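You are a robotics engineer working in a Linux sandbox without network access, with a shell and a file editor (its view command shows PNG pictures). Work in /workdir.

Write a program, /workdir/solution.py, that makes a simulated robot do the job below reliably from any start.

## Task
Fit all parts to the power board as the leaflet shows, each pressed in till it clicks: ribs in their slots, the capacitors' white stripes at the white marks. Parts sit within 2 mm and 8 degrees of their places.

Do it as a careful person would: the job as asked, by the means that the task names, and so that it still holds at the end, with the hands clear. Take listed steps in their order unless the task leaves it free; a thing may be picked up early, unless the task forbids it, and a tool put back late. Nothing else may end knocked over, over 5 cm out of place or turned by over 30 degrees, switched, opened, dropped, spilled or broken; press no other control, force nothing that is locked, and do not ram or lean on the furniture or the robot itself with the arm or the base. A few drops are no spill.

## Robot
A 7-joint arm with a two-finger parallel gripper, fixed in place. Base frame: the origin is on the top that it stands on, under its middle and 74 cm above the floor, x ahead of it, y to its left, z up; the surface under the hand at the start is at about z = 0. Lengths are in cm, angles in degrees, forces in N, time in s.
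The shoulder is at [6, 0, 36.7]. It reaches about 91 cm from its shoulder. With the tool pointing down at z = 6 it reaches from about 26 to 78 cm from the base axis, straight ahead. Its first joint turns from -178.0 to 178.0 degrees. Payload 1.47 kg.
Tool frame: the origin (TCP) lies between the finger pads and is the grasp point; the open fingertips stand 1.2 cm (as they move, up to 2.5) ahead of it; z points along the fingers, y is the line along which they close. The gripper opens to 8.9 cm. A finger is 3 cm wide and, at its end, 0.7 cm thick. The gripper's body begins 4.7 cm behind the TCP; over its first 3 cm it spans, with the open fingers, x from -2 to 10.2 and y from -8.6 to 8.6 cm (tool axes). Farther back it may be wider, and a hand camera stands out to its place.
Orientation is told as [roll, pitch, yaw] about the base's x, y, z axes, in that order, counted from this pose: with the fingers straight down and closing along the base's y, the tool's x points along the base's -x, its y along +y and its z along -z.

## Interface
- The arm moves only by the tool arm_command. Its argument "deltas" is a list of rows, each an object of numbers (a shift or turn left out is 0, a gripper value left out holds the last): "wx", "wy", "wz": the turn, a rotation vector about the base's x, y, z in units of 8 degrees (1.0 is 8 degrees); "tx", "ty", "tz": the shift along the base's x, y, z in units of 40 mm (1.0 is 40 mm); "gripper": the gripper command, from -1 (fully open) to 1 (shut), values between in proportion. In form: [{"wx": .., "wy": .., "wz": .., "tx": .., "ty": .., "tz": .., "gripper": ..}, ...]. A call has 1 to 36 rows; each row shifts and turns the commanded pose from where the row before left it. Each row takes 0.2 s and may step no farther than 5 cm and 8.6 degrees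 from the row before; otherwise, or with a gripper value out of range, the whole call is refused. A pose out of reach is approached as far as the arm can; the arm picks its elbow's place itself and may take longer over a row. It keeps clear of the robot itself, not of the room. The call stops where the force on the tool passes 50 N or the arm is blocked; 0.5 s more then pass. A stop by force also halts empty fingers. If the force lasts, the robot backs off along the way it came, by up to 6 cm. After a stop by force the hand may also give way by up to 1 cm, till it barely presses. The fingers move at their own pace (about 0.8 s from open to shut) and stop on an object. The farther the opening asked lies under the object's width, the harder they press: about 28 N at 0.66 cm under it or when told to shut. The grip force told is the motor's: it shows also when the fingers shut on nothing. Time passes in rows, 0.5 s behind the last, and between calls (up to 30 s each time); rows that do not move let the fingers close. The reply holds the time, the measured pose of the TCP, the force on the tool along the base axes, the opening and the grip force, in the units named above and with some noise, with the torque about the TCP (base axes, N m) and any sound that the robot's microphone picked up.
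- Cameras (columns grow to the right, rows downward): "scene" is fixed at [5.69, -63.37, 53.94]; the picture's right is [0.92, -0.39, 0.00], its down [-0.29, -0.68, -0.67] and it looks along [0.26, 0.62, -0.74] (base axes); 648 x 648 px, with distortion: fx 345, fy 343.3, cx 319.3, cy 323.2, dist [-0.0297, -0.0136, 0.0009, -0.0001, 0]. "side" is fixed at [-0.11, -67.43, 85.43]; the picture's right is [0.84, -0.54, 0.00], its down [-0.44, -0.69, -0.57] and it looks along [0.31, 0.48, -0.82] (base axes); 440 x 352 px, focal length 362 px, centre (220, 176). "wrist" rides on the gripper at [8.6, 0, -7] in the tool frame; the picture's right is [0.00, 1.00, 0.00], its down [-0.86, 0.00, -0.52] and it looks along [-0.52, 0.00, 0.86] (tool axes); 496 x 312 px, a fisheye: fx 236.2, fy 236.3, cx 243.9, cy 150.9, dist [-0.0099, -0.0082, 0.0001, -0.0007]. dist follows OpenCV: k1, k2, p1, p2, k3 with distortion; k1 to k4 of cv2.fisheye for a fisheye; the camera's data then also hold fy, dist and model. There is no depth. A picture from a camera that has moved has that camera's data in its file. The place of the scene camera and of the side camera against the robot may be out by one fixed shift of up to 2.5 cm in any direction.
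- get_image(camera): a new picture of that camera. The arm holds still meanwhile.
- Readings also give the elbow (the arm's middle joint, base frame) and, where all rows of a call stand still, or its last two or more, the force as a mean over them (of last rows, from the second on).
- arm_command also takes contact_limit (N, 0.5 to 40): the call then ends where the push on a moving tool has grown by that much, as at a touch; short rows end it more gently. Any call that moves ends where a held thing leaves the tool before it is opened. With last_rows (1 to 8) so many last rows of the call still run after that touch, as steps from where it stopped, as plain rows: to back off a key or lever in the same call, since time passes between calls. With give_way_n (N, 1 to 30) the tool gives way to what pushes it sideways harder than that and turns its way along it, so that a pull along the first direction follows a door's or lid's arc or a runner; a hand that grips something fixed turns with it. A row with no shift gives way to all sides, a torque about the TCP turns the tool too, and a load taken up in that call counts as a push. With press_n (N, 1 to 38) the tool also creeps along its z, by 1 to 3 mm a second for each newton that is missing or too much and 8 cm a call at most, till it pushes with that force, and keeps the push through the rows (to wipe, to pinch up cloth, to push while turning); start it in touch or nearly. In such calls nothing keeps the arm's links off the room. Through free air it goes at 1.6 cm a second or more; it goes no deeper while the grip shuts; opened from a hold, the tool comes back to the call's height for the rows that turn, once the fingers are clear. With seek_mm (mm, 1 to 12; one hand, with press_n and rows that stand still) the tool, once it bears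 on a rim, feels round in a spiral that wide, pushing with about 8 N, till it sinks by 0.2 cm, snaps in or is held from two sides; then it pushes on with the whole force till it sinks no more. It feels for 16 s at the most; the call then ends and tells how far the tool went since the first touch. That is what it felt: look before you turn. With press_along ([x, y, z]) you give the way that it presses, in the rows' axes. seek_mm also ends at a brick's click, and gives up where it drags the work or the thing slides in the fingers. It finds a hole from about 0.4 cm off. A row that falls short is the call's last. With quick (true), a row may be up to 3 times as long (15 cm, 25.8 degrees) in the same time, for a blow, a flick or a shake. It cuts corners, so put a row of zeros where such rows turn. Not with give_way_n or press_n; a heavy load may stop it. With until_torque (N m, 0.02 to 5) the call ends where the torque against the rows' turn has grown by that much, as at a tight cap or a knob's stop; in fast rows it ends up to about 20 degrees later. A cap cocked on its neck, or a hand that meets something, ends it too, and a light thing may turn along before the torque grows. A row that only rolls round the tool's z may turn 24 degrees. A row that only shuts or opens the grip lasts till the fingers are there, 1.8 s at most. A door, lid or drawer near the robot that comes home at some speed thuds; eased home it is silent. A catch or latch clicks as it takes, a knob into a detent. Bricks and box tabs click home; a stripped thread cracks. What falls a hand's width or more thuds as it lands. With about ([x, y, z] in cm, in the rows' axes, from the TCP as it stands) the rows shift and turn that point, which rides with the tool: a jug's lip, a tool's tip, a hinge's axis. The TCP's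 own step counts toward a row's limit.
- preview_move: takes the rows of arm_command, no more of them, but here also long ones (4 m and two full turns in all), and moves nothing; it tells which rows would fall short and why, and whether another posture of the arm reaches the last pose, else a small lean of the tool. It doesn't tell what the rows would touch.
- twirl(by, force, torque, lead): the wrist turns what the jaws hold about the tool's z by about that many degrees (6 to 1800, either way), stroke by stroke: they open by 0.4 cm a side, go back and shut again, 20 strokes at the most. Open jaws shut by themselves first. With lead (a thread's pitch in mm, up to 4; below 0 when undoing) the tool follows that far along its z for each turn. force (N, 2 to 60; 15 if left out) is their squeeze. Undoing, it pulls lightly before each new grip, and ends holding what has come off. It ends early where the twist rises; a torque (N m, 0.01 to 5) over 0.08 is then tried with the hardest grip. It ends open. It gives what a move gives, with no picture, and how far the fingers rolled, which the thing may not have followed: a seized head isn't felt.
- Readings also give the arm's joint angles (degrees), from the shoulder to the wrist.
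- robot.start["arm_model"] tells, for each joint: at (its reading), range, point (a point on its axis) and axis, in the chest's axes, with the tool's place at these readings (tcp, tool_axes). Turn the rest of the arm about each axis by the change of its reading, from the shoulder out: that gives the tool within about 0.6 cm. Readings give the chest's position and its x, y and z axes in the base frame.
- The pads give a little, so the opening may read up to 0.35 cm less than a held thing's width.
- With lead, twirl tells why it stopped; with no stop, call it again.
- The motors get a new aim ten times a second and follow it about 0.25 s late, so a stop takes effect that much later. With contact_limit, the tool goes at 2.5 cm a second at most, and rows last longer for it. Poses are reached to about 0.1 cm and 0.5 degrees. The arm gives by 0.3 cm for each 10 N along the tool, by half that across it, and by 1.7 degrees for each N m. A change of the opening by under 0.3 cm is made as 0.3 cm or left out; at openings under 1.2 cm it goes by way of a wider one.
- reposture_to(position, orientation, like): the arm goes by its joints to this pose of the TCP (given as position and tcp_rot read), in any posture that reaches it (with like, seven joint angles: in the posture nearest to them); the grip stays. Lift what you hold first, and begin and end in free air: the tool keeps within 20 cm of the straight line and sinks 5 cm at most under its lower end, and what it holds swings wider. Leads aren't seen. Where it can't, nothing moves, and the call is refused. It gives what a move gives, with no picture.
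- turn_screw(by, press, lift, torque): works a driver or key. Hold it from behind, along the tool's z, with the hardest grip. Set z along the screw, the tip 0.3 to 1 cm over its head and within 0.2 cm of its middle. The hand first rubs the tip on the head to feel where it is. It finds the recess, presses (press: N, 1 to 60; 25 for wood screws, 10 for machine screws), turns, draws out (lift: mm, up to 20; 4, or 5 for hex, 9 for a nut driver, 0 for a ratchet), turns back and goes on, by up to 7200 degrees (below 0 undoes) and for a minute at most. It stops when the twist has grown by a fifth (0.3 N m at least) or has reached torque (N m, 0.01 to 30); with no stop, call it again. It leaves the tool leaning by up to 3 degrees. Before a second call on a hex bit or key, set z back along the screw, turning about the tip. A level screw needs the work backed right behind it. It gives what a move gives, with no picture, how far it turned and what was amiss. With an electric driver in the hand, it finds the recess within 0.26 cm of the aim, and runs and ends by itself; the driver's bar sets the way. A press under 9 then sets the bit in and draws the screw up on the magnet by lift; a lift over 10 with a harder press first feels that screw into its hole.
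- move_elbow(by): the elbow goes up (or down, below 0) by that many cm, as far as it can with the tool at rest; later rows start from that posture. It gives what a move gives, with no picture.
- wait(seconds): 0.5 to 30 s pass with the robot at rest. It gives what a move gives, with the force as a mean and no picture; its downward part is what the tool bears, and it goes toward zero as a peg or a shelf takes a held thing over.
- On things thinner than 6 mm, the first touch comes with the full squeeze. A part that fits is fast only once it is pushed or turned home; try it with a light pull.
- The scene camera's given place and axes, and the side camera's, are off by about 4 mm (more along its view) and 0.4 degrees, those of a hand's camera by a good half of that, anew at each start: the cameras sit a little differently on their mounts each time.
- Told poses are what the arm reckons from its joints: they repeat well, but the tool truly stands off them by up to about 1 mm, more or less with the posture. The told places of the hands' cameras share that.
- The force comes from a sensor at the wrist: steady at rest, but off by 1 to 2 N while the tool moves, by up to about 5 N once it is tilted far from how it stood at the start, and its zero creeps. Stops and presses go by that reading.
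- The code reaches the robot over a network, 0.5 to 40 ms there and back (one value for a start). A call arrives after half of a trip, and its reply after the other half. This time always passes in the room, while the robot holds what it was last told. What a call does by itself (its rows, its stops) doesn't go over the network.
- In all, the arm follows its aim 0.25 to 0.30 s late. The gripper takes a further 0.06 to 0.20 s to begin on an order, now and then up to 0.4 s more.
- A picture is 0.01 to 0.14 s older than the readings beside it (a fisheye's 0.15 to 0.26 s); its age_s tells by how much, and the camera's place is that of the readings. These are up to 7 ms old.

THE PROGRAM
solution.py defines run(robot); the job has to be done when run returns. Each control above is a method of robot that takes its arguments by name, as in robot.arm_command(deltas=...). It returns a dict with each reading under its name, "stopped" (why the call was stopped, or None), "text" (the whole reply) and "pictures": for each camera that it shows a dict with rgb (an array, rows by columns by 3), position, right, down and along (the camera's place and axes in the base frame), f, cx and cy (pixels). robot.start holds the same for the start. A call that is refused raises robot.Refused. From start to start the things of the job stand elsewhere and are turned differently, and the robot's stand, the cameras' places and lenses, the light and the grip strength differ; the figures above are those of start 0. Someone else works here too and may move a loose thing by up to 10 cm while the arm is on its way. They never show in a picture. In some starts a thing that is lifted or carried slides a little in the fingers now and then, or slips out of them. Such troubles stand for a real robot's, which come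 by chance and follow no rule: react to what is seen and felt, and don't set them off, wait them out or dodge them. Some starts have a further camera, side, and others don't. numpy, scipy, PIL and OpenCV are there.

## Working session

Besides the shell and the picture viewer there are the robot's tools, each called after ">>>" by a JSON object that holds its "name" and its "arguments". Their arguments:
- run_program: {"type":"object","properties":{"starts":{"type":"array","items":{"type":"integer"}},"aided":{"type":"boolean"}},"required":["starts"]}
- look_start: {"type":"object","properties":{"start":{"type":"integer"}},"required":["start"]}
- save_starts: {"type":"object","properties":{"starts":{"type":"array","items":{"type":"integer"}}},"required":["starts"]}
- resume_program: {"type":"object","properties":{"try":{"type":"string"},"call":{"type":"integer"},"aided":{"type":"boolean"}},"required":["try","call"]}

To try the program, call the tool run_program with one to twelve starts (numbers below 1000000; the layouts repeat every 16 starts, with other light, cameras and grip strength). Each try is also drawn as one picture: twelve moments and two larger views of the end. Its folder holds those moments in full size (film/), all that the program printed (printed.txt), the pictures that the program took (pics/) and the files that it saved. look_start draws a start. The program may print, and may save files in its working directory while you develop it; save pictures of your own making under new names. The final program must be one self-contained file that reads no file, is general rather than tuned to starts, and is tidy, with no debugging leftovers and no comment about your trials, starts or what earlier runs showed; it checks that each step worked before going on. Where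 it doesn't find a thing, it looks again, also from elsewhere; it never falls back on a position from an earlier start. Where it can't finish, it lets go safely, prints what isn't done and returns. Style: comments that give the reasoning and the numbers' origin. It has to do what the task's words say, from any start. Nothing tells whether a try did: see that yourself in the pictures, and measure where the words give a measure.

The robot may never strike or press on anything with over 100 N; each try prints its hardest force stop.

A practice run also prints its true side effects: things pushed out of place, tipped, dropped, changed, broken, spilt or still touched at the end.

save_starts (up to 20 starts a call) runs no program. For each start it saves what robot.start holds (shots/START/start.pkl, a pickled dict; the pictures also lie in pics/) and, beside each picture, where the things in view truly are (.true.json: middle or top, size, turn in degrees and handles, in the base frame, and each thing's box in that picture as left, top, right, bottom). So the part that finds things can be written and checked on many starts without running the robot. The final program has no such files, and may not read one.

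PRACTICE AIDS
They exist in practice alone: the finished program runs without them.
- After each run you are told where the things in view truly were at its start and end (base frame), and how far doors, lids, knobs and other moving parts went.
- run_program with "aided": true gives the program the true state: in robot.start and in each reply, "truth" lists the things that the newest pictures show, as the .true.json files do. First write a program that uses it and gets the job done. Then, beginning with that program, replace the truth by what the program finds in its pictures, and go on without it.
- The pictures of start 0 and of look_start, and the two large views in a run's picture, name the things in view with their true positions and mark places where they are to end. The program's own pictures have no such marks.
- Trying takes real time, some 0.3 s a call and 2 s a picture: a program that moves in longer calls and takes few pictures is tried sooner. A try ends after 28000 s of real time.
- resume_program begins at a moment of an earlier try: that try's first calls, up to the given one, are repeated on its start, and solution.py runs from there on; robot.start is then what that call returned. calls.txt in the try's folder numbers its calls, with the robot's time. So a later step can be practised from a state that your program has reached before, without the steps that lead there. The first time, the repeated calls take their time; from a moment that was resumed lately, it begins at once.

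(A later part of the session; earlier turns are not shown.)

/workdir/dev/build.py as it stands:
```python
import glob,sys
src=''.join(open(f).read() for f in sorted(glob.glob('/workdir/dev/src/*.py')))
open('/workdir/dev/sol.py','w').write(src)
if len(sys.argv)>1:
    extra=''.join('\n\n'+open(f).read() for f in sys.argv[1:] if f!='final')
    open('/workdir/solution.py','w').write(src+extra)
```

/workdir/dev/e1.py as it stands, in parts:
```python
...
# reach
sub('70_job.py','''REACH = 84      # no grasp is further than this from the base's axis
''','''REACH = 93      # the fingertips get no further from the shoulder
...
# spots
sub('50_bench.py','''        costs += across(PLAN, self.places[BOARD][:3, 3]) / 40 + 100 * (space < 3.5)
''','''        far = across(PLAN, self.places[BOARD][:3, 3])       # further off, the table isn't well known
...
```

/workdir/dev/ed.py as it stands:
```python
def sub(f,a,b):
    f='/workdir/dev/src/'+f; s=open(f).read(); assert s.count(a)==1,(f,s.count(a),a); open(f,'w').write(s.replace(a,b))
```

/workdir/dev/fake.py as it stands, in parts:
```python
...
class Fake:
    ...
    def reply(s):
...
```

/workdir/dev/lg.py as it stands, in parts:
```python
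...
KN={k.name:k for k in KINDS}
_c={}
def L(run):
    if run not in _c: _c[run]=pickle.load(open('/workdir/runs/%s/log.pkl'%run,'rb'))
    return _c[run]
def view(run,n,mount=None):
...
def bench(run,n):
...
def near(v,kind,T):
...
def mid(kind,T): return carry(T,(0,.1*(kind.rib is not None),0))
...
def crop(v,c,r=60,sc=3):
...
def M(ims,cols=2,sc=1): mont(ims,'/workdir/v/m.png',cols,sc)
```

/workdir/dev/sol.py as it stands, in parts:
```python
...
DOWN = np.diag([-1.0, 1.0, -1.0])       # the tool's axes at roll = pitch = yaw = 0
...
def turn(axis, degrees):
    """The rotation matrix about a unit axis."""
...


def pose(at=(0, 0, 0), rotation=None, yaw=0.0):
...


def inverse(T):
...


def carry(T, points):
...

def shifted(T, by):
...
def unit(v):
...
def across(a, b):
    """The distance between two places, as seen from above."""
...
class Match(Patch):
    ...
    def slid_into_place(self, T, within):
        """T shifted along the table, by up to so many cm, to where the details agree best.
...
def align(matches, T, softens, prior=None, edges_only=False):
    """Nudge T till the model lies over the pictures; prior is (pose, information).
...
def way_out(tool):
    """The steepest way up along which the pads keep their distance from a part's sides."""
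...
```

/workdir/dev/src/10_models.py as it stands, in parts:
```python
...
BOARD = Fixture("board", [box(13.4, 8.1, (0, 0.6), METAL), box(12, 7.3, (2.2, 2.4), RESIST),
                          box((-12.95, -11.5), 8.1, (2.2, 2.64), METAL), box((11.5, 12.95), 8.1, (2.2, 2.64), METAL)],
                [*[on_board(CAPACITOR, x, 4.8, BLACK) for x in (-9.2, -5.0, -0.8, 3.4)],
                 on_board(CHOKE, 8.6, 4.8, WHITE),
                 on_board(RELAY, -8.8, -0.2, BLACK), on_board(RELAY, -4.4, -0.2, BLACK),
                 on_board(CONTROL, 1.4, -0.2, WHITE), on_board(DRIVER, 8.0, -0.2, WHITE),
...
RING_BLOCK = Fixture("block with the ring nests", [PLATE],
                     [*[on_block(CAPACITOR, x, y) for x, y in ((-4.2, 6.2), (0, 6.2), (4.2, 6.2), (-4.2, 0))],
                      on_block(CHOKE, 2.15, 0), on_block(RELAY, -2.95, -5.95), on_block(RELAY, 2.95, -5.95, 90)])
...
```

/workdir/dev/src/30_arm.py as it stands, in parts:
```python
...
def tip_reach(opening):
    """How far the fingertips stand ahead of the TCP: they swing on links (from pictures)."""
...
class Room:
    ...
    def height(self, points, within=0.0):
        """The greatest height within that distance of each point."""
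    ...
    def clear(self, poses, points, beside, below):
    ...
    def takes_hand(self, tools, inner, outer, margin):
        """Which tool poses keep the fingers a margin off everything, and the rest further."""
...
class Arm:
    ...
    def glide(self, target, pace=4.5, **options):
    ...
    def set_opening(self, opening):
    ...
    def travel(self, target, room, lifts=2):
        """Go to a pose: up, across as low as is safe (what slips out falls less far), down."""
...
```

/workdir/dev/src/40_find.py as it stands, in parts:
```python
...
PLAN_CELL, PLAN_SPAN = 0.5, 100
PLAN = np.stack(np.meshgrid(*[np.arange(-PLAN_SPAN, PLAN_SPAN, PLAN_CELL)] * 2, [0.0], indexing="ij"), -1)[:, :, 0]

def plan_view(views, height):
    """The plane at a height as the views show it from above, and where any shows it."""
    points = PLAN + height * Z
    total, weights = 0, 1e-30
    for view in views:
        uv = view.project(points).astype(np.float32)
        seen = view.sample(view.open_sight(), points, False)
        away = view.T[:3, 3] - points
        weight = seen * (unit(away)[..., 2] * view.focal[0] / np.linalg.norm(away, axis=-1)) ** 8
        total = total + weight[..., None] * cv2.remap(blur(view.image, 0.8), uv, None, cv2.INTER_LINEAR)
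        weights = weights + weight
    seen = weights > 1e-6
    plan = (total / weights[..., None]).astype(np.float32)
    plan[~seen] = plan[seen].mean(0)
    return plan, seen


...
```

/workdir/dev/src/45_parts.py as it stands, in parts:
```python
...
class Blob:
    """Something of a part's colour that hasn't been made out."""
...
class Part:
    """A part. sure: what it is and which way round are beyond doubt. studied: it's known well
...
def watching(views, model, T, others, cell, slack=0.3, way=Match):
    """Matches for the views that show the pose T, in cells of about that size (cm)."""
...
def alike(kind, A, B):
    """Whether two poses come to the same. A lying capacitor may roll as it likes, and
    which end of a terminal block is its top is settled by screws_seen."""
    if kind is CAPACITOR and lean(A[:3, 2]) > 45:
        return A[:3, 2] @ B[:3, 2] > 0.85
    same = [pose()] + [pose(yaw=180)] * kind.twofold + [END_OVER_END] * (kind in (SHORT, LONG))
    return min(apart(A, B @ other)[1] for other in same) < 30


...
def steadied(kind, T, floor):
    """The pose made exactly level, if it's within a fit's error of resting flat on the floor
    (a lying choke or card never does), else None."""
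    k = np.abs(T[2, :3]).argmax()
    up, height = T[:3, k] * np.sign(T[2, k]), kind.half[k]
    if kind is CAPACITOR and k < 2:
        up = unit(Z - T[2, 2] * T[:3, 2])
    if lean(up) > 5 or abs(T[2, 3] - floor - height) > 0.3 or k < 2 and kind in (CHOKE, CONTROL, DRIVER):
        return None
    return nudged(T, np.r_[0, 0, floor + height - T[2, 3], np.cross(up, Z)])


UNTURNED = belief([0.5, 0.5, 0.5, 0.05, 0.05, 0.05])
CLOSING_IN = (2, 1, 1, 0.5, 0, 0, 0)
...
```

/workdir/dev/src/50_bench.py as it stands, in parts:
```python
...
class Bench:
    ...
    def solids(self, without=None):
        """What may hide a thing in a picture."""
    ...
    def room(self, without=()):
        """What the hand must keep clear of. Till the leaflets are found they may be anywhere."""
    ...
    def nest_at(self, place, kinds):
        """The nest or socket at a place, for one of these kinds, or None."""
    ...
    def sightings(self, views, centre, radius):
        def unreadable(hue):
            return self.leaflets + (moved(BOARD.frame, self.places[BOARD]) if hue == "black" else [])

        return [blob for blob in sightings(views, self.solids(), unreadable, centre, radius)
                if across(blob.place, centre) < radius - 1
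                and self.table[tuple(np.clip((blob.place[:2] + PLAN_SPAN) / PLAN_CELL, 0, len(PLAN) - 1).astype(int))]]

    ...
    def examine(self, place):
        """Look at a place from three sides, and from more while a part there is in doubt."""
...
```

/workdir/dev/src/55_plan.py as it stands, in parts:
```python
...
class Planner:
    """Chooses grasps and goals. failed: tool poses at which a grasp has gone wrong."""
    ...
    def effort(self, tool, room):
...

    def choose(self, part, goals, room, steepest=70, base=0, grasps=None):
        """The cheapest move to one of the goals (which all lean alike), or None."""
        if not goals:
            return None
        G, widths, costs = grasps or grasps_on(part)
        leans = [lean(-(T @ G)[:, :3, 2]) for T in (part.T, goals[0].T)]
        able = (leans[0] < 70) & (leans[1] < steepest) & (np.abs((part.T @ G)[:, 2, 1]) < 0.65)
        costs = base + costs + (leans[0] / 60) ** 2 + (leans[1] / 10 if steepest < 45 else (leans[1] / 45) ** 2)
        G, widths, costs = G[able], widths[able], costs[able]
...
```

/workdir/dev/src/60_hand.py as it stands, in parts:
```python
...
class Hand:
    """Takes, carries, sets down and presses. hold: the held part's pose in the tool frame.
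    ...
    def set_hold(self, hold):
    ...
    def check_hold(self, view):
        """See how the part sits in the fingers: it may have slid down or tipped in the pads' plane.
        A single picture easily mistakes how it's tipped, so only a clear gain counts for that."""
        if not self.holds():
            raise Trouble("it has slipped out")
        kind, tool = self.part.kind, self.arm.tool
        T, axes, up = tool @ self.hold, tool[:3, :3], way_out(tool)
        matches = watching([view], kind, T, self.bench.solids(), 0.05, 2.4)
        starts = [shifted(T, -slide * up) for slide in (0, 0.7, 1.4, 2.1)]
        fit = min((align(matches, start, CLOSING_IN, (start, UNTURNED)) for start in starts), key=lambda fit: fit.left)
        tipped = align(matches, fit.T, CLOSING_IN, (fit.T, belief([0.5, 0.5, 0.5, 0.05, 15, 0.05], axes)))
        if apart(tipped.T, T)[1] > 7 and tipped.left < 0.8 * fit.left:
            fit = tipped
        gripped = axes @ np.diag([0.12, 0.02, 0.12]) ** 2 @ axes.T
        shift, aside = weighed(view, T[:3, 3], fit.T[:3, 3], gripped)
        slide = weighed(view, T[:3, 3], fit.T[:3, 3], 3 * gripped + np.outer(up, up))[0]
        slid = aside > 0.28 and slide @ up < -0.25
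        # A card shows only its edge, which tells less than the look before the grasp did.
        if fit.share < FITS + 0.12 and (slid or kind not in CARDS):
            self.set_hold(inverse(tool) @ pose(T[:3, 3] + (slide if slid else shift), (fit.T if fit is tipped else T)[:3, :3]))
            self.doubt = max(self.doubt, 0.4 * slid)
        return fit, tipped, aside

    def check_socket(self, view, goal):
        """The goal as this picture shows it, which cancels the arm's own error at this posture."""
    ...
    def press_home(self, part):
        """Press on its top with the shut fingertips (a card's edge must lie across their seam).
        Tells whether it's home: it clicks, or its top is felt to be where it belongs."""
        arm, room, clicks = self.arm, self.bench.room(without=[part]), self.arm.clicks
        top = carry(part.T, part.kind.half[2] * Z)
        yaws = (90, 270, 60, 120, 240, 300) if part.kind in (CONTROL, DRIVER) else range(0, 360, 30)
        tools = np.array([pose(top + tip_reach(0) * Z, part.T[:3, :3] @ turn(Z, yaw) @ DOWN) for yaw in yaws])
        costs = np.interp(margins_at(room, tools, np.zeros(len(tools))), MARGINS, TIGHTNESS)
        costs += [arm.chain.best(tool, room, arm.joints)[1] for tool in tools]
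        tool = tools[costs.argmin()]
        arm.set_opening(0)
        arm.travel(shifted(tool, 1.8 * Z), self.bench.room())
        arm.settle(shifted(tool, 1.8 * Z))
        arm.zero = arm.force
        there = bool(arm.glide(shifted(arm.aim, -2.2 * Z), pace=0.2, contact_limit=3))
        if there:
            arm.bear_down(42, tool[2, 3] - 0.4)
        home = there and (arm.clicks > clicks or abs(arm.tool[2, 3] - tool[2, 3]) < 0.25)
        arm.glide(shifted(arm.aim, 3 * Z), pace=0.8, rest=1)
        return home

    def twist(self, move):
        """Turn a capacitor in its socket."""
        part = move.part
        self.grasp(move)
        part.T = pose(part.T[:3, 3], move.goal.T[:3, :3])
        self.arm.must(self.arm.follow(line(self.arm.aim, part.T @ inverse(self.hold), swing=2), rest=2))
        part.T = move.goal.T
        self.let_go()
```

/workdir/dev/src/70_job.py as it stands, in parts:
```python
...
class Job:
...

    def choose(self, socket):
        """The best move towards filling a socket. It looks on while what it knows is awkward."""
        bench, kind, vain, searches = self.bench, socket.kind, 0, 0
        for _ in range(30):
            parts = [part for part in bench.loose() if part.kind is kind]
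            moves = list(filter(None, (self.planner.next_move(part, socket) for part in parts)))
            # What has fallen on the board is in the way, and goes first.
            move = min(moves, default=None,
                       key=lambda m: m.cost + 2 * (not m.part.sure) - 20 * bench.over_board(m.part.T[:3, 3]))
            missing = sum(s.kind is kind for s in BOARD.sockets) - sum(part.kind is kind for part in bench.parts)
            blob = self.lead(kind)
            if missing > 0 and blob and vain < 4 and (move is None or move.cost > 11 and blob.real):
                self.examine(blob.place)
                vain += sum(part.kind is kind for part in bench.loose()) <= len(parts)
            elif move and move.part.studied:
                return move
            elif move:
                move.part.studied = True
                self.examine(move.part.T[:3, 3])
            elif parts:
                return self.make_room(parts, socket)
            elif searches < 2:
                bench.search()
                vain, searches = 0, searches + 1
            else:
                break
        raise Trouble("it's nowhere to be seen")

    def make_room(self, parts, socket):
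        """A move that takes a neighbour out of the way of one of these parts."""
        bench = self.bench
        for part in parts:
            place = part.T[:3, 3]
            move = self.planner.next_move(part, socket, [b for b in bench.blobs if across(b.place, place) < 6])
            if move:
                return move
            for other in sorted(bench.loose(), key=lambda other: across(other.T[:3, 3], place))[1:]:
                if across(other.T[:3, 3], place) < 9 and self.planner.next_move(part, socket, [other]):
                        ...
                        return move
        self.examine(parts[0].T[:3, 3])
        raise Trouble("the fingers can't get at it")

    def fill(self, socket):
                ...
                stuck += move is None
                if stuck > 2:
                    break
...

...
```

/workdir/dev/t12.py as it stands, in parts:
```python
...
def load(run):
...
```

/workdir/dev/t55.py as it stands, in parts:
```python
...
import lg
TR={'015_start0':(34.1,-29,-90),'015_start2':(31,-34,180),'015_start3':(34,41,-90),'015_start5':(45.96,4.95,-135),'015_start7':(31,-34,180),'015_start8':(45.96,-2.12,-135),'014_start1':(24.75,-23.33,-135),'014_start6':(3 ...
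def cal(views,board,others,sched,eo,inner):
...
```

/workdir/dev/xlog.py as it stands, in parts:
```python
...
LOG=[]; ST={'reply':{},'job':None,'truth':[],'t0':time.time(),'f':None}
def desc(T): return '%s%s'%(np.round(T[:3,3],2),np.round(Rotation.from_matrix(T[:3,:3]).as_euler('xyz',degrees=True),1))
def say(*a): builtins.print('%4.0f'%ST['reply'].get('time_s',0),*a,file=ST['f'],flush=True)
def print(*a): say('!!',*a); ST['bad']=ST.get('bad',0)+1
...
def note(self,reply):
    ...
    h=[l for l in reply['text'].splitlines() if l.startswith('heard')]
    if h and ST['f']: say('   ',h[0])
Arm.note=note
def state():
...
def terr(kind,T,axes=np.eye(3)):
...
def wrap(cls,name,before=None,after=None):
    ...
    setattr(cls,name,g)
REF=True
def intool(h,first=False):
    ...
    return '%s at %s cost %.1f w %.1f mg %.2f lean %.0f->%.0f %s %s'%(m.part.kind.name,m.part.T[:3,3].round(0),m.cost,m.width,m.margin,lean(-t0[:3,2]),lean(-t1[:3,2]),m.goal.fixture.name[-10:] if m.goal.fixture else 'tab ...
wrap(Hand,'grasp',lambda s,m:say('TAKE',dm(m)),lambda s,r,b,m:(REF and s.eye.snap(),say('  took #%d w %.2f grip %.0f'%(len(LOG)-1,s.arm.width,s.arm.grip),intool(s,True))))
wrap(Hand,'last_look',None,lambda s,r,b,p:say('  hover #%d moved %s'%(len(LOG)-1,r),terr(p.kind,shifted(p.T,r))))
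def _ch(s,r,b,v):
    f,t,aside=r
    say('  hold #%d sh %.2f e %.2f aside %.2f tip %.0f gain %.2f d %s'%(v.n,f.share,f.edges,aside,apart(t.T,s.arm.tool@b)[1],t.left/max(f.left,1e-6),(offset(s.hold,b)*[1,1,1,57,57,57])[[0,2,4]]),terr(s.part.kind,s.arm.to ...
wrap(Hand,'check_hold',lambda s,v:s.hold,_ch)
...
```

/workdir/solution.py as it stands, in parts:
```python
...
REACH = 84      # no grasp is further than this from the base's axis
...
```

```bash
cd /workdir/dev; sed -i 's/kind in (SHORT, LONG)/kind in TERMINALS/; s/kind in (CONTROL, DRIVER)/kind in CARDS/; s/kind in (CHOKE, CONTROL, DRIVER)/kind in (CHOKE, *CARDS)/' src/45_parts.py src/55_plan.py src/60_hand.py; python3 build.py; cat > t60.py <<'E'
from lg import *
import lg,sys
# replay check_hold and check_socket on logged pictures
rows=[]
for s in map(int,sys.argv[1:]):
    run='015_start%d'%s; Lg=L(run); first=False
    for n,e in enumerate(Lg):
        st=e[4]
        if not st['held']: continue
        if 'approach' not in e[0]: first=True; continue
        if not first: continue
        first=False
        v=view(run,n); k=KN[st['held']]; b=bench(run,n); h=Hand(b); h.part=Part(k,pose(),True); h.width=b.arm.width; h.doubt=0; h.set_hold(st['hold'])
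        t=near(v,k,st['tool']@st['hold'])
        if t is None: continue
        e0=mid(k,st['tool']@h.hold)-t['centre']; f,tp,aside=h.check_hold(v); e1=mid(k,st['tool']@h.hold)-t['centre']
        T=st['tool']@h.hold; so=''
        g=b.nest_at(T[:3,3],[k])
        if g: 
            G,fit=h.check_socket(v,g); so='socket %s %.2f'%((G-g.T)[:2,3].round(2),fit.edges); d=np.hypot(*(G-g.T)[:2,3])
        rows.append((np.hypot(*e0[:2]),np.hypot(*e1[:2]),abs(e1[2])))
        if h.doubt or np.hypot(*e1[:2])>.3 or abs(e1[2])>.3 or g and d>.3: print(s,n,k.name[:8],'before',e0.round(2),'after',e1.round(2),'aside %.2f sh %.2f'%(aside,f.share),h.doubt,so)
    lg._c.clear()
print(len(rows),np.percentile(rows,[50,90,100],axis=0).round(2))
E
(python3 t60.py 2 3 4 > /tmp/a.txt &  python3 t60.py 7 8 10 5 > /tmp/b.txt; wait); cat /tmp/a.txt /tmp/b.txt; python3 t49.py | grep -v ends
```

```text
2 29 capacito before [0.02 0.04 2.21] after [-0.    0.07  0.29] aside 1.32 sh 0.38 0.4 socket [0.03 0.03] 0.38
2 105 ring cho before [ 0.02  0.12 -0.03] after [-0.35  0.14 -1.1 ] aside 0.46 sh 0.39 0.4 socket [-0.02 -0.01] 0.50
2 114 relay before [-0.15  0.11  0.58] after [-0.12  0.11  0.12] aside 0.45 sh 0.19 0.4 
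3 21 capacito before [0.02 0.02 1.12] after [ 0.05  0.   -0.04] aside 0.82 sh 0.31 0.4 socket [0.06 0.16] 0.54
60 [[0.11 0.11 0.04]
 [0.18 0.2  0.13]
 [0.27 0.37 1.1 ]]
10 39 capacito before [ 0.59 -0.52  0.  ] after [ 0.59 -0.52  0.  ] aside 0.18 sh 0.70 0 
66 [[0.06 0.06 0.05]
 [0.13 0.14 0.11]
 [0.79 0.79 0.19]]
015_start3 8.3 [10.41 47.08  6.94] rot [-180.    45.   134.6] [ 91.  53.   8.  87. -32.  82. -20.] from [  61.   21.   17.  139.  -56.   12. -110.] climb [31, 30] [13, 14]
015_start4 10.1 [ 38.48 -16.26   6.02] rot [179.7 -49.8 -89.4] [ 81.  79. -53. 146.  65.  21.  64.] from [-53.  21.  42. 143. 108. -21.  94.] climb [32, 21] [13, 10]
015_start8 7.8 [37.97 27.76  6.22] rot [180.  -60.  -49.8] [ 98.  52. -34. 117. -31.  54. 144.] from [   2.   20.   26.  146.  -65.    5. -130.] climb [31, 32] [13, 15]
```

```bash
cd /workdir/dev; cat > t61.py <<'E'
from lg import *
ims=[]
for s,n in((2,29),(2,105),(2,114),(3,21),(10,39)):
    run='015_start%d'%s; v=view(run,n); st=v.st; k=KN[st['held']]; b=bench(run,n); tool=st['tool']; T=tool@st['hold']; up=way_out(tool)
    ms=watching([v],k,T,b.solids(),.05,2.4)
    for sl in(0,.7,1.4,2.1):
        S=shifted(T,-sl*up); f=align(ms,S,CLOSING_IN,(S,UNTURNED)); print(s,n,sl,(f.T-T)[:3,3].round(2),'left %.2f share %.2f edges %.2f shown %.1f'%(f.left,f.share,f.edges,f.shown))
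    ims.append(crop(v,T[:3,3],70,2))
M(ims,5)
E
python3 t61.py; grep -A6 "#38" ../runs/015_start10/log.txt | cut -c1-160
```

```text
2 29 0 [ 0.8   1.34 -1.46] left 8.33 share 0.94 edges 0.23 shown 7.1
2 29 0.7 [ 0.02  0.43 -1.89] left 5.76 share 0.48 edges 0.43 shown 5.7
2 29 1.4 [-0.12  0.21 -1.68] left 5.78 share 0.49 edges 0.47 shown 5.7
2 29 2.1 [ 0.05  0.4  -2.32] left 5.47 share 0.38 edges 0.50 shown 5.2
2 105 0 [-0.19  0.1  -0.07] left 2.73 share 0.58 edges 0.44 shown 3.9
2 105 0.7 [-0.22  0.15 -0.1 ] left 2.79 share 0.58 edges 0.38 shown 3.8
2 105 1.4 [-2.02  0.05 -2.75] left 2.63 share 0.39 edges 0.35 shown 2.9
2 105 2.1 [-2.24  0.05 -2.86] left 2.69 share 0.43 edges 0.29 shown 2.9
2 114 0 [ 0.24  0.02 -0.39] left 1.37 share 0.19 edges 0.90 shown 5.2
2 114 0.7 [ 0.28  0.03 -0.38] left 1.38 share 0.19 edges 0.89 shown 5.2
2 114 1.4 [-0.03  0.02 -0.55] left 2.12 share 0.28 edges 0.77 shown 4.8
2 114 2.1 [-3.62 -0.01 -3.7 ] left 5.96 share 1.13 edges 0.38 shown 2.6
3 21 0 [ 0.06 -2.09 -2.89] left 4.35 share 0.28 edges 0.59 shown 6.0
3 21 0.7 [ 0.2  -0.26 -1.38] left 4.08 share 0.31 edges 0.60 shown 6.6
3 21 1.4 [ 0.14 -0.23 -1.38] left 4.02 share 0.31 edges 0.71 shown 6.7
3 21 2.1 [ 0.11 -0.6  -1.68] left 4.07 share 0.31 edges 0.52 shown 6.6
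10 39 0 [-0.46  0.37 -0.82] left 4.48 share 0.72 edges 0.51 shown 5.5
10 39 0.7 [-0.42  0.34 -0.94] left 4.53 share 0.71 edges 0.53 shown 5.2
10 39 1.4 [-0.56  0.47 -1.06] left 4.46 share 0.70 edges 0.49 shown 5.2
10 39 2.1 [-1.07  1.04 -2.59] left 5.37 share 0.83 edges 0.42 shown 3.9
 280   took #38 w 2.96 grip 28 
 289   hold #39 sh 0.72 e 0.51 aside 0.14 tip 1 gain 1.00 d [0. 0. 0.] ERR[ 0.59 -0.52  0.  ] tilt 90/90 yaw -180 
 293   touch f [0. 1. 1.] off [ 0.03 -0.    0.02] 
 293   let go at [33.53 37.    1.51] f [-0.  1.  0.]
 307 EXAMINE [34. 37.  1.] #40-42 capac ERR[ 0.31 -0.4  -0.03] tilt 90/90 yaw 180 []
 307 TAKE capacitor at [33. 37.  1.] cost 7.7 w 2.9 mg 0.60 lean 60->30 ring nests up
 307 !! capacitor: no free way
```

View /workdir/v/m.png

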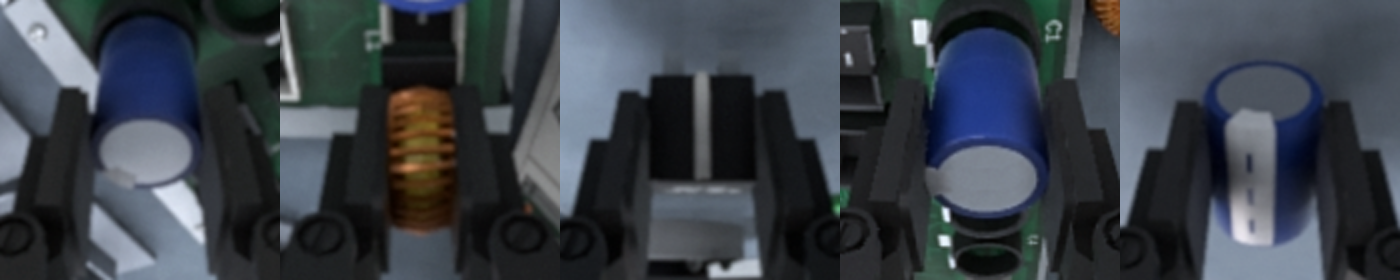

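```bash
cd /workdir/dev; cat > e2.py <<'E'
from ed import sub
sub('60_hand.py','''        fit = min((align(matches, start, CLOSING_IN, (start, UNTURNED)) for start in starts), key=lambda fit: fit.left)
''','''        fit = min((align(matches, start, CLOSING_IN, (start, UNTURNED)) for start in starts),
                  key=lambda fit: fit.left + 0.5 * np.sum(np.cross(up, (fit.T - T)[:3, 3]) ** 2))
''')
E
python3 e2.py; python3 build.py; python3 t60.py 2; cat t56.py t57.py
```

```text
2 29 capacito before [0.02 0.04 2.21] after [-0.    0.07  0.29] aside 1.32 sh 0.38 0.4 socket [0.03 0.03] 0.38
2 114 relay before [-0.15  0.11  0.58] after [-0.12  0.11  0.12] aside 0.45 sh 0.19 0.4 
30 [[0.11 0.13 0.04]
 [0.18 0.2  0.19]
 [0.27 0.24 0.29]]
from lg import *
run='015_start0'
mt=pose((.07,.29,.45),Rotation.from_euler('xyz',(-.2,0,-.1),degrees=True).as_matrix())
b=bench(run,120); b.places[BOARD]=pose((34.12,-29.04,0),yaw=-90)
for p in b.parts:
    if p.socket: p.T=b.places[BOARD]@p.socket.seat
ims=[]
for ns in ((120,121,122,123),(144,145,146,147),(180,181,182,183)):
    vs=[view(run,n,mt) for n in ns]
    b.places[RING_BLOCK]=levelled(fit_fixture(RING_BLOCK,vs,b.places[RING_BLOCK],b.solids(without=RING_BLOCK))[0].T)
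    bl=[x for x in b.sightings(vs,np.array([28,-14,0.]),9) if x.hue=='black'][0]; print(bl.place,bl.strength,desc(b.places[RING_BLOCK]))
    o=b.solids()
    for way in (Outline,Match):
        g=rough_guesses(vs,[RELAY],bl.place,o,way); p,sh=recognise(vs,[RELAY],g,o); f=align(watching(vs,RELAY,p.T,o,.07),p.T,(0,))
        print('  ',way.__name__,desc(p.T),p.sure,'%.2f'%sh,'share %.2f edges %.2f'%(f.share,f.edges))
    if not ims: ims=[show(m,p.T,2) for m in watching(vs,RELAY,p.T,o,.07)]
M(ims,2)
from lg import *
run='015_start0'
mt=pose((.07,.29,.45),Rotation.from_euler('xyz',(-.2,0,-.1),degrees=True).as_matrix())
b=bench(run,120); b.places[BOARD]=pose((34.12,-29.04,0),yaw=-90); b.places[RING_BLOCK]=pose((32.87,-5.1,0),yaw=-88.9)
for p in b.parts:
    if p.socket: p.T=b.places[BOARD]@p.socket.seat
o=b.solids(); ROLLED=[turn(Z,y)@turn(X,90)@turn(Z,r) for y in range(0,360,30) for r in (45,135,225,315)]
ims=[]
for ns,pl in (((120,121,122,123),(27.8,-13.8,1.6)),((144,145,146,147),(27.8,-13,1.6)),((180,181,182,183),(27.8,-13.4,1.6))):
    vs=[view(run,n,mt) for n in ns]; t=time.time()
    anything = Kind("part", (2.7, 2.7, 2.3), 'black', [tube(0, 0, (-2.3, 2.3), 2.7, GREY)], (0, 0, 0))
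    for cell in (.25,.14):
        ms=watching(vs,anything,pose(pl),o,cell,.5)
        fits=improve([(RELAY,pose((*pl[:2],1.8),R)) for R in ROLLED+RESTING],ms,(2,1,.5,0))
        fits=improve(leading(fits,14),ms,np.repeat((1,.5,0),3))
        print(cell,'%.0fs'%(time.time()-t))
        for k,f in fits[:3]+[max(fits,key=lambda f:f[1].edges)]:
            g=align(watching(vs,RELAY,f.T,o,.07),f.T,(.5,0,0,0)); print('   ',desc(g.T),'left %.2f e %.2f | fine sh %.2f e %.2f'%(f.left,f.edges,g.share,g.edges))
    if not ims: ims=[show(m,g.T,2) for m in watching(vs,RELAY,g.T,o,.07)]
M(ims,2)
```

```bash
cd /workdir/dev; cat > t62.py <<'E'
from lg import *
run='015_start0'
mt=pose((.07,.29,.45),Rotation.from_euler('xyz',(-.2,0,-.1),degrees=True).as_matrix())
M([crop(view(run,n,mt),np.array([27.8,-13.9,1.8]),60,3) for n in (120,121,122,123,144,145,146,147)],4)
v=view(run,120); print([t for t in v.truth if t['name']=='relay'])
E
python3 t62.py
```

```text
[{'name': 'relay', 'centre': [34.0, -20.2, 4.3], 'size': [2.8, 2.6, 3.8], 'yaw': -91.0, 'tilt': 2, 'foot_top_z': [2.4, 6.3]}, {'name': 'relay', 'centre': [27.8, -13.9, 1.8], 'size': [2.8, 2.6, 3.8], 'yaw': -102.0, 'tilt': 90, 'foot_top_z': [0.0, 3.6]}]
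```

View /workdir/v/m.png

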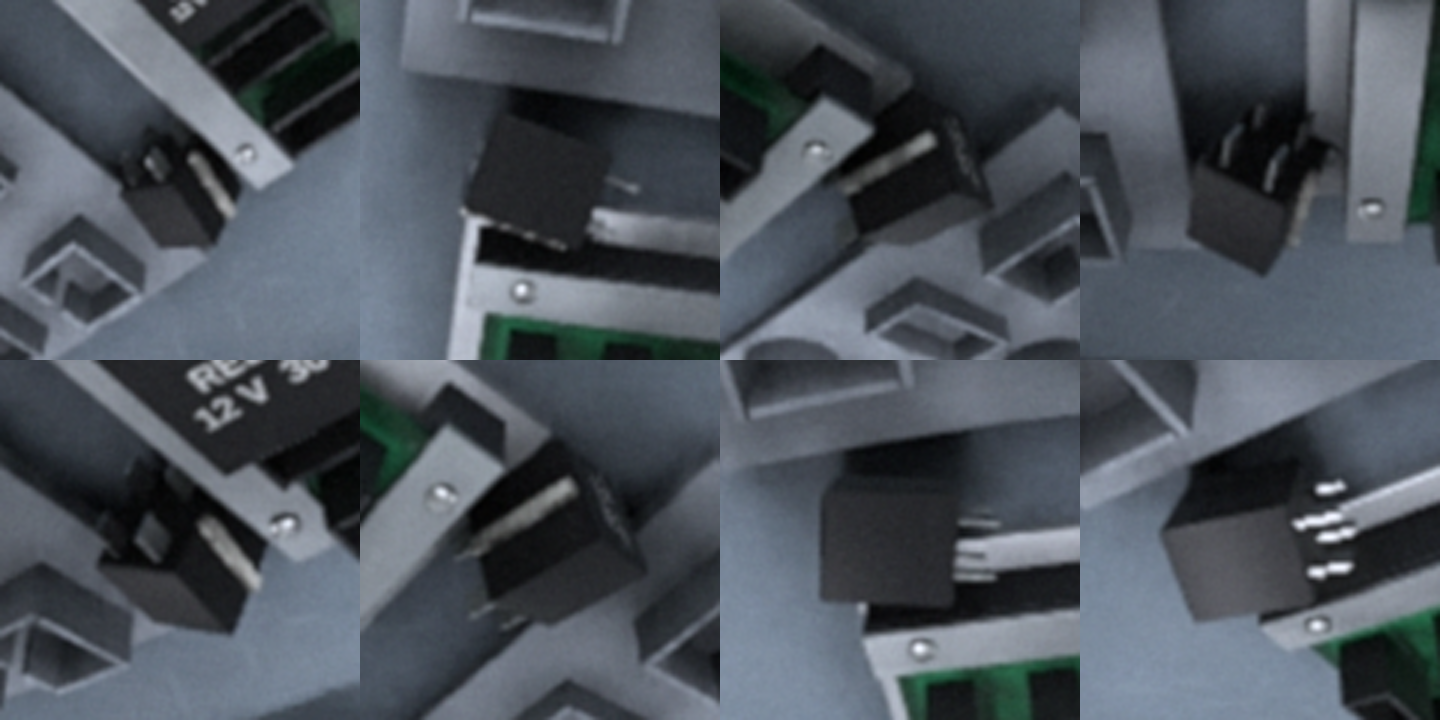

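```bash
cd /workdir/dev; cat > t63.py <<'E'
from lg import *
import lg
for s in (0,2,3,4,5,7,8,10):
    run='015_start%d'%s; Lg=L(run); seen=[]
    for n in range(15,len(Lg)):
        if not ('examine' in Lg[n-1][0]): continue
        st=Lg[n][4]; tr=Lg[n-1][3]; B=st['places']['board']
        for h,pl,sg,real in st['blobs']:
            if not real or sg<.4 or across(pl,B[:3,3])>40 or any(across(pl,p)<2 and h==hh and abs(sg-s0)<.1 for hh,p,s0 in seen): continue
            if any(np.allclose(pl,p[1]) for p in Lg[n-1][4]['blobs']): continue
            seen.append((h,pl,sg)); t=min(tr,key=lambda t:across(pl,t['centre'])+9*('block' in t['name'] and 'kit' in t['name']))
            if across(pl,t['centre'])<2 and KN.get(t['name']) and KN[t['name']].hue==h and s!=0: continue
            b=bench(run,n); b.blobs=[]; r=b.room()
            print(s,n,h,carry(inverse(B),pl).round(0),'%.2f'%sg,'h %.1f near %.1f'%(r.height(pl),r.height(pl,3)),t['name'][:9],'%.1f'%across(pl,t['centre']))
    lg._c.clear()
E
python3 t63.py | head -60
```

```text
0 15 black [-16.  -6.   2.] 0.48 h 0.0 near 0.9 relay 0.8
0 83 black [-16.  -6.   2.] 0.58 h 0.0 near 2.5 relay 0.5
4 18 black [-28.   5.   2.] 0.48 h 2.2 near 5.9 capacitor 4.0
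4 106 black [-20.   5.   2.] 0.51 h 2.2 near 2.2 capacitor 10.8
4 106 black [-25.   5.   2.] 0.42 h 2.2 near 2.2 relay 14.5
```

```bash
cd /workdir/dev; python3 --version; cat > e3.py <<'E'
from ed import sub
sub('55_plan.py','''    def choose(self, part, goals, room,''','''    def shove(self, thing, place):
        """The shortest push with the shut fingertips that brings a wedged part or blob out on to
        the open table: the tool's poses before and after it, and the thing's new place. Or None."""
        bench, foot = self.bench, place * [1, 1, 0]
        room = bench.room(without=[thing] + [blob for blob in bench.blobs if across(blob.place, place) < 2.5])
        for far, yaw in itertools.product((5, 7.5, 10), range(0, 360, 10)):
            way = turn(Z, yaw) @ X
            track = foot + np.outer(np.linspace(1, far, 12), way)
            if room.height(track, 0.9).any() or room.height(track[-1], 3) or not bench.bare[plan_cell(track[-1])]:
                continue
            for height, spin in itertools.product((0.8, 1.3, 1.8), (90, 270)):
                tools = np.array([pose(foot + along * way + (height + tip_reach(0)) * Z, turn(Z, yaw + spin) @ DOWN)
                                  for along in np.linspace(-4.2, far - 2.2, 20)])
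                if room.takes_hand(tools, 0, 0, 0.25).all() and max(self.effort(tools[n], room) for n in (0, -1)) < 2:
                    return tools[0], tools[-1], track[-1] + 1.5 * Z
        return None

    def choose(self, part, goals, room,''')
sub('40_find.py','''def plan_view(views, height):''','''def plan_cell(place):
    return tuple(np.clip((place[:2] + PLAN_SPAN) / PLAN_CELL, 0, len(PLAN) - 1).astype(int))


def plan_view(views, height):''')
sub('50_bench.py','''                if across(blob.place, centre) < radius - 1
                and self.table[tuple(np.clip((blob.place[:2] + PLAN_SPAN) / PLAN_CELL, 0, len(PLAN) - 1).astype(int))]]''','''                if across(blob.place, centre) < radius - 1 and self.table[plan_cell(blob.place)]]''')
sub('60_hand.py','''    def twist(self, move):''','''    def shove(self, first, last):
        arm = self.arm
        arm.set_opening(0)
        arm.travel(shifted(first, 5 * Z), self.bench.room())
        if not arm.glide(first, pace=0.5, contact_limit=4, rest=1):
            arm.glide(last, pace=0.5, contact_limit=6, rest=1)
        arm.glide(shifted(arm.aim, 6 * Z + unit((first - last)[:3, 3])), pace=1.0, rest=1)

    def twist(self, move):''')
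sub('70_job.py','''    def choose(self, socket):
        """The best move towards filling a socket. It looks on while what it knows is awkward."""
        bench, kind, vain, searches = self.bench, socket.kind, 0, 0
''','''    def wedged(self, kind):
        """Plain blobs for a kind of part that a close look couldn't make out, and that lie against something."""
        bench = self.bench
        return [blob for blob in bench.blobs if blob.hue == kind.hue and blob.strength > 0.4
                and across(blob.place, bench.places[BOARD][:3, 3]) < 40
                and any(across(blob.place, place) < 3 for place in bench.examined)
                and bench.room(without=[blob]).height(blob.place, 3) > 0]

    def shove(self, thing, place):
        """Push a part or blob out from its neighbours and look at it anew; tells whether it could."""
        bench, push = self.bench, self.planner.shove(thing, place)
        if push:
            self.hand.shove(*push[:2])
            bench.parts = [part for part in bench.parts if part is not thing]
            bench.blobs = [blob for blob in bench.blobs if blob is not thing] + [Blob("black", push[2], 1)]
            self.examine(push[2])
        return bool(push)

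    def choose(self, socket):
        """The best move towards filling a socket. It looks on while what it knows is awkward."""
        bench, kind, vain, shoves, searches = self.bench, socket.kind, 0, 0, 0
''')
sub('70_job.py','''            if missing > 0 and blob and vain < 4 and''','''            if not parts and shoves < 2 and any(self.shove(thing, thing.place) for thing in self.wedged(kind)):
                shoves += 1
            elif missing > 0 and blob and vain < 4 and''')
sub('70_job.py','''        self.examine(parts[0].T[:3, 3])
        raise''','''        if not any(self.shove(part, part.T[:3, 3]) for part in parts):
            self.examine(parts[0].T[:3, 3])
        raise''')
sub('xlog.py' if False else '70_job.py','stuck > 2','stuck > 3')
E
python3 e3.py; python3 - <<'E'
s=open('/workdir/dev/xlog.py').read()
s=s.replace("REF=True","REF=False")
s=s.replace("""    if h and ST['f']: say('   ',h[0])""","""    if h and ST['f']: say('   ',h[0])
    if ST['f'] and reply['stopped'] and 'force on the tool has grown' not in reply['stopped'] and not any(w in reply['stopped'] for w in ('sank','felt','spiral','grew','grown')): say('   STOP',reply['stopped'][:110],'/'.join(f.name for f in traceback.extract_stack()[-9:-1] if f.name!='g'))""")
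s=s.replace("""wrap(Hand,'last_look',None,lambda s,r,b,p:say('  hover #%d moved %s'%(len(LOG)-1,r),terr(p.kind,shifted(p.T,r))))""","""wrap(Hand,'last_look',None,lambda s,r,b,p:say('  hover #%d moved %s'%(len(LOG)-1,r),terr(p.kind,shifted(p.T,r))))
wrap(Hand,'shove',lambda s,a,b:say('SHOVE',desc(a),b[:3,3]),lambda s,r,_,a,b:say('  shoved to',s.arm.tool[:3,3]))""")
s=s.replace("""say('  took #%d w %.2f grip %.0f'%(len(LOG)-1,s.arm.width,s.arm.grip),intool(s,True))""","""say('  took w %.2f grip %.0f'%(s.arm.width,s.arm.grip))""")
s=s.replace(""",terr(s.part.kind,s.arm.tool@s.hold),intool(s))""",""",terr(s.part.kind,s.arm.tool@s.hold),'SLID' if s.doubt else '')""")
open('/workdir/dev/xlog.py','w').write(s)
import pickle,collections
c=collections.Counter()
for r in ('015_start2','015_start8'):
    for e in pickle.load(open('/workdir/runs/%s/log.pkl'%r,'rb')): c[e[2].get('stopped')]+=1
print(c)
E
grep -h "seek\|touch" ../runs/015_start2/log.txt | cut -c1-120 | sed 's/.*\]//' | sort | uniq -c | head; python3 build.py; cat > t64.py <<'E'
from lg import *
run='015_start0'
b=bench(run,124); b.places[BOARD]=pose((34.12,-29.04,0),yaw=-90); b.places[RING_BLOCK]=pose((32.87,-5.1,0),yaw=-88.9)
pl=Planner(b)
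for x in b.blobs:
    if x.real and across(x.place,(27.8,-14,0))<5:
        t=time.time(); r=pl.shove(x,x.place); print(x.hue,x.place,x.strength,r and (desc(r[0]),r[1][:3,3],r[2]),time.time()-t)
E
python3 t64.py
```

```text
Python 3.13.15
Counter({None: 387})
     39  
      8   it sank and bears again, or
black [ 27.805 -13.878   1.6  ] 0.6796705 None 0.15531373023986816
```

```bash
cd /workdir/dev; cat > e4.py <<'E'
from ed import sub
sub('55_plan.py','''        for far, yaw in itertools.product((5, 7.5, 10), range(0, 360, 10)):
''','''        out = unit((foot - self.chain.shoulder) * [1, 1, 0])
        cheapest, push = 8, None
        for far, yaw in itertools.product((5, 7.5, 10), range(0, 360, 10)):
''')
sub('55_plan.py','''            for height, spin in itertools.product((0.8, 1.3, 1.8), (90, 270)):
                tools = np.array([pose(foot + along * way + (height + tip_reach(0)) * Z, turn(Z, yaw + spin) @ DOWN)
                                  for along in np.linspace(-4.2, far - 2.2, 20)])
                if room.takes_hand(tools, 0, 0, 0.25).all() and max(self.effort(tools[n], room) for n in (0, -1)) < 2:
                    return tools[0], tools[-1], track[-1] + 1.5 * Z
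        return None
''','''            for height, spin, slant in itertools.product((0.8, 1.3, 1.8), (90, 270), (0, -20, 20, -40, 40)):
                R = turn(np.cross(Z, out), slant) @ turn(Z, yaw + spin) @ DOWN
                tools = np.array([pose(foot + along * way + height * Z - tip_reach(0) * R[:, 2], R)
                                  for along in np.linspace(-4.4, far - 2.2, 20)])
                cost = far / 5 + height + abs(slant) / 40
                if cost < cheapest and room.takes_hand(tools, 0, 0, 0.25).all():
                    cost += max(self.effort(tools[n], room) for n in (0, -1))
                    if cost < cheapest:
                        cheapest, push = cost, (tools[0], tools[-1], track[-1] + 1.5 * Z)
        return push
''')
sub('55_plan.py','''"""The shortest push with''','''"""The easiest push with''')
E
python3 e4.py; python3 build.py; python3 t64.py
```

```text
black [ 27.805 -13.878   1.6  ] 0.6796705 ('[ 32.91 -14.32   4.08] rot [-162.9  -10.6   88.4]', array([ 23.206, -14.324,   4.083]), array([ 20.305, -13.878,   1.5  ])) 0.23979496955871582
```

```bash
cd /workdir/dev; python3 build.py xlog.py; python3 -c "import ast;ast.parse(open('/workdir/solution.py').read())"
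```

```text
(no output)
```

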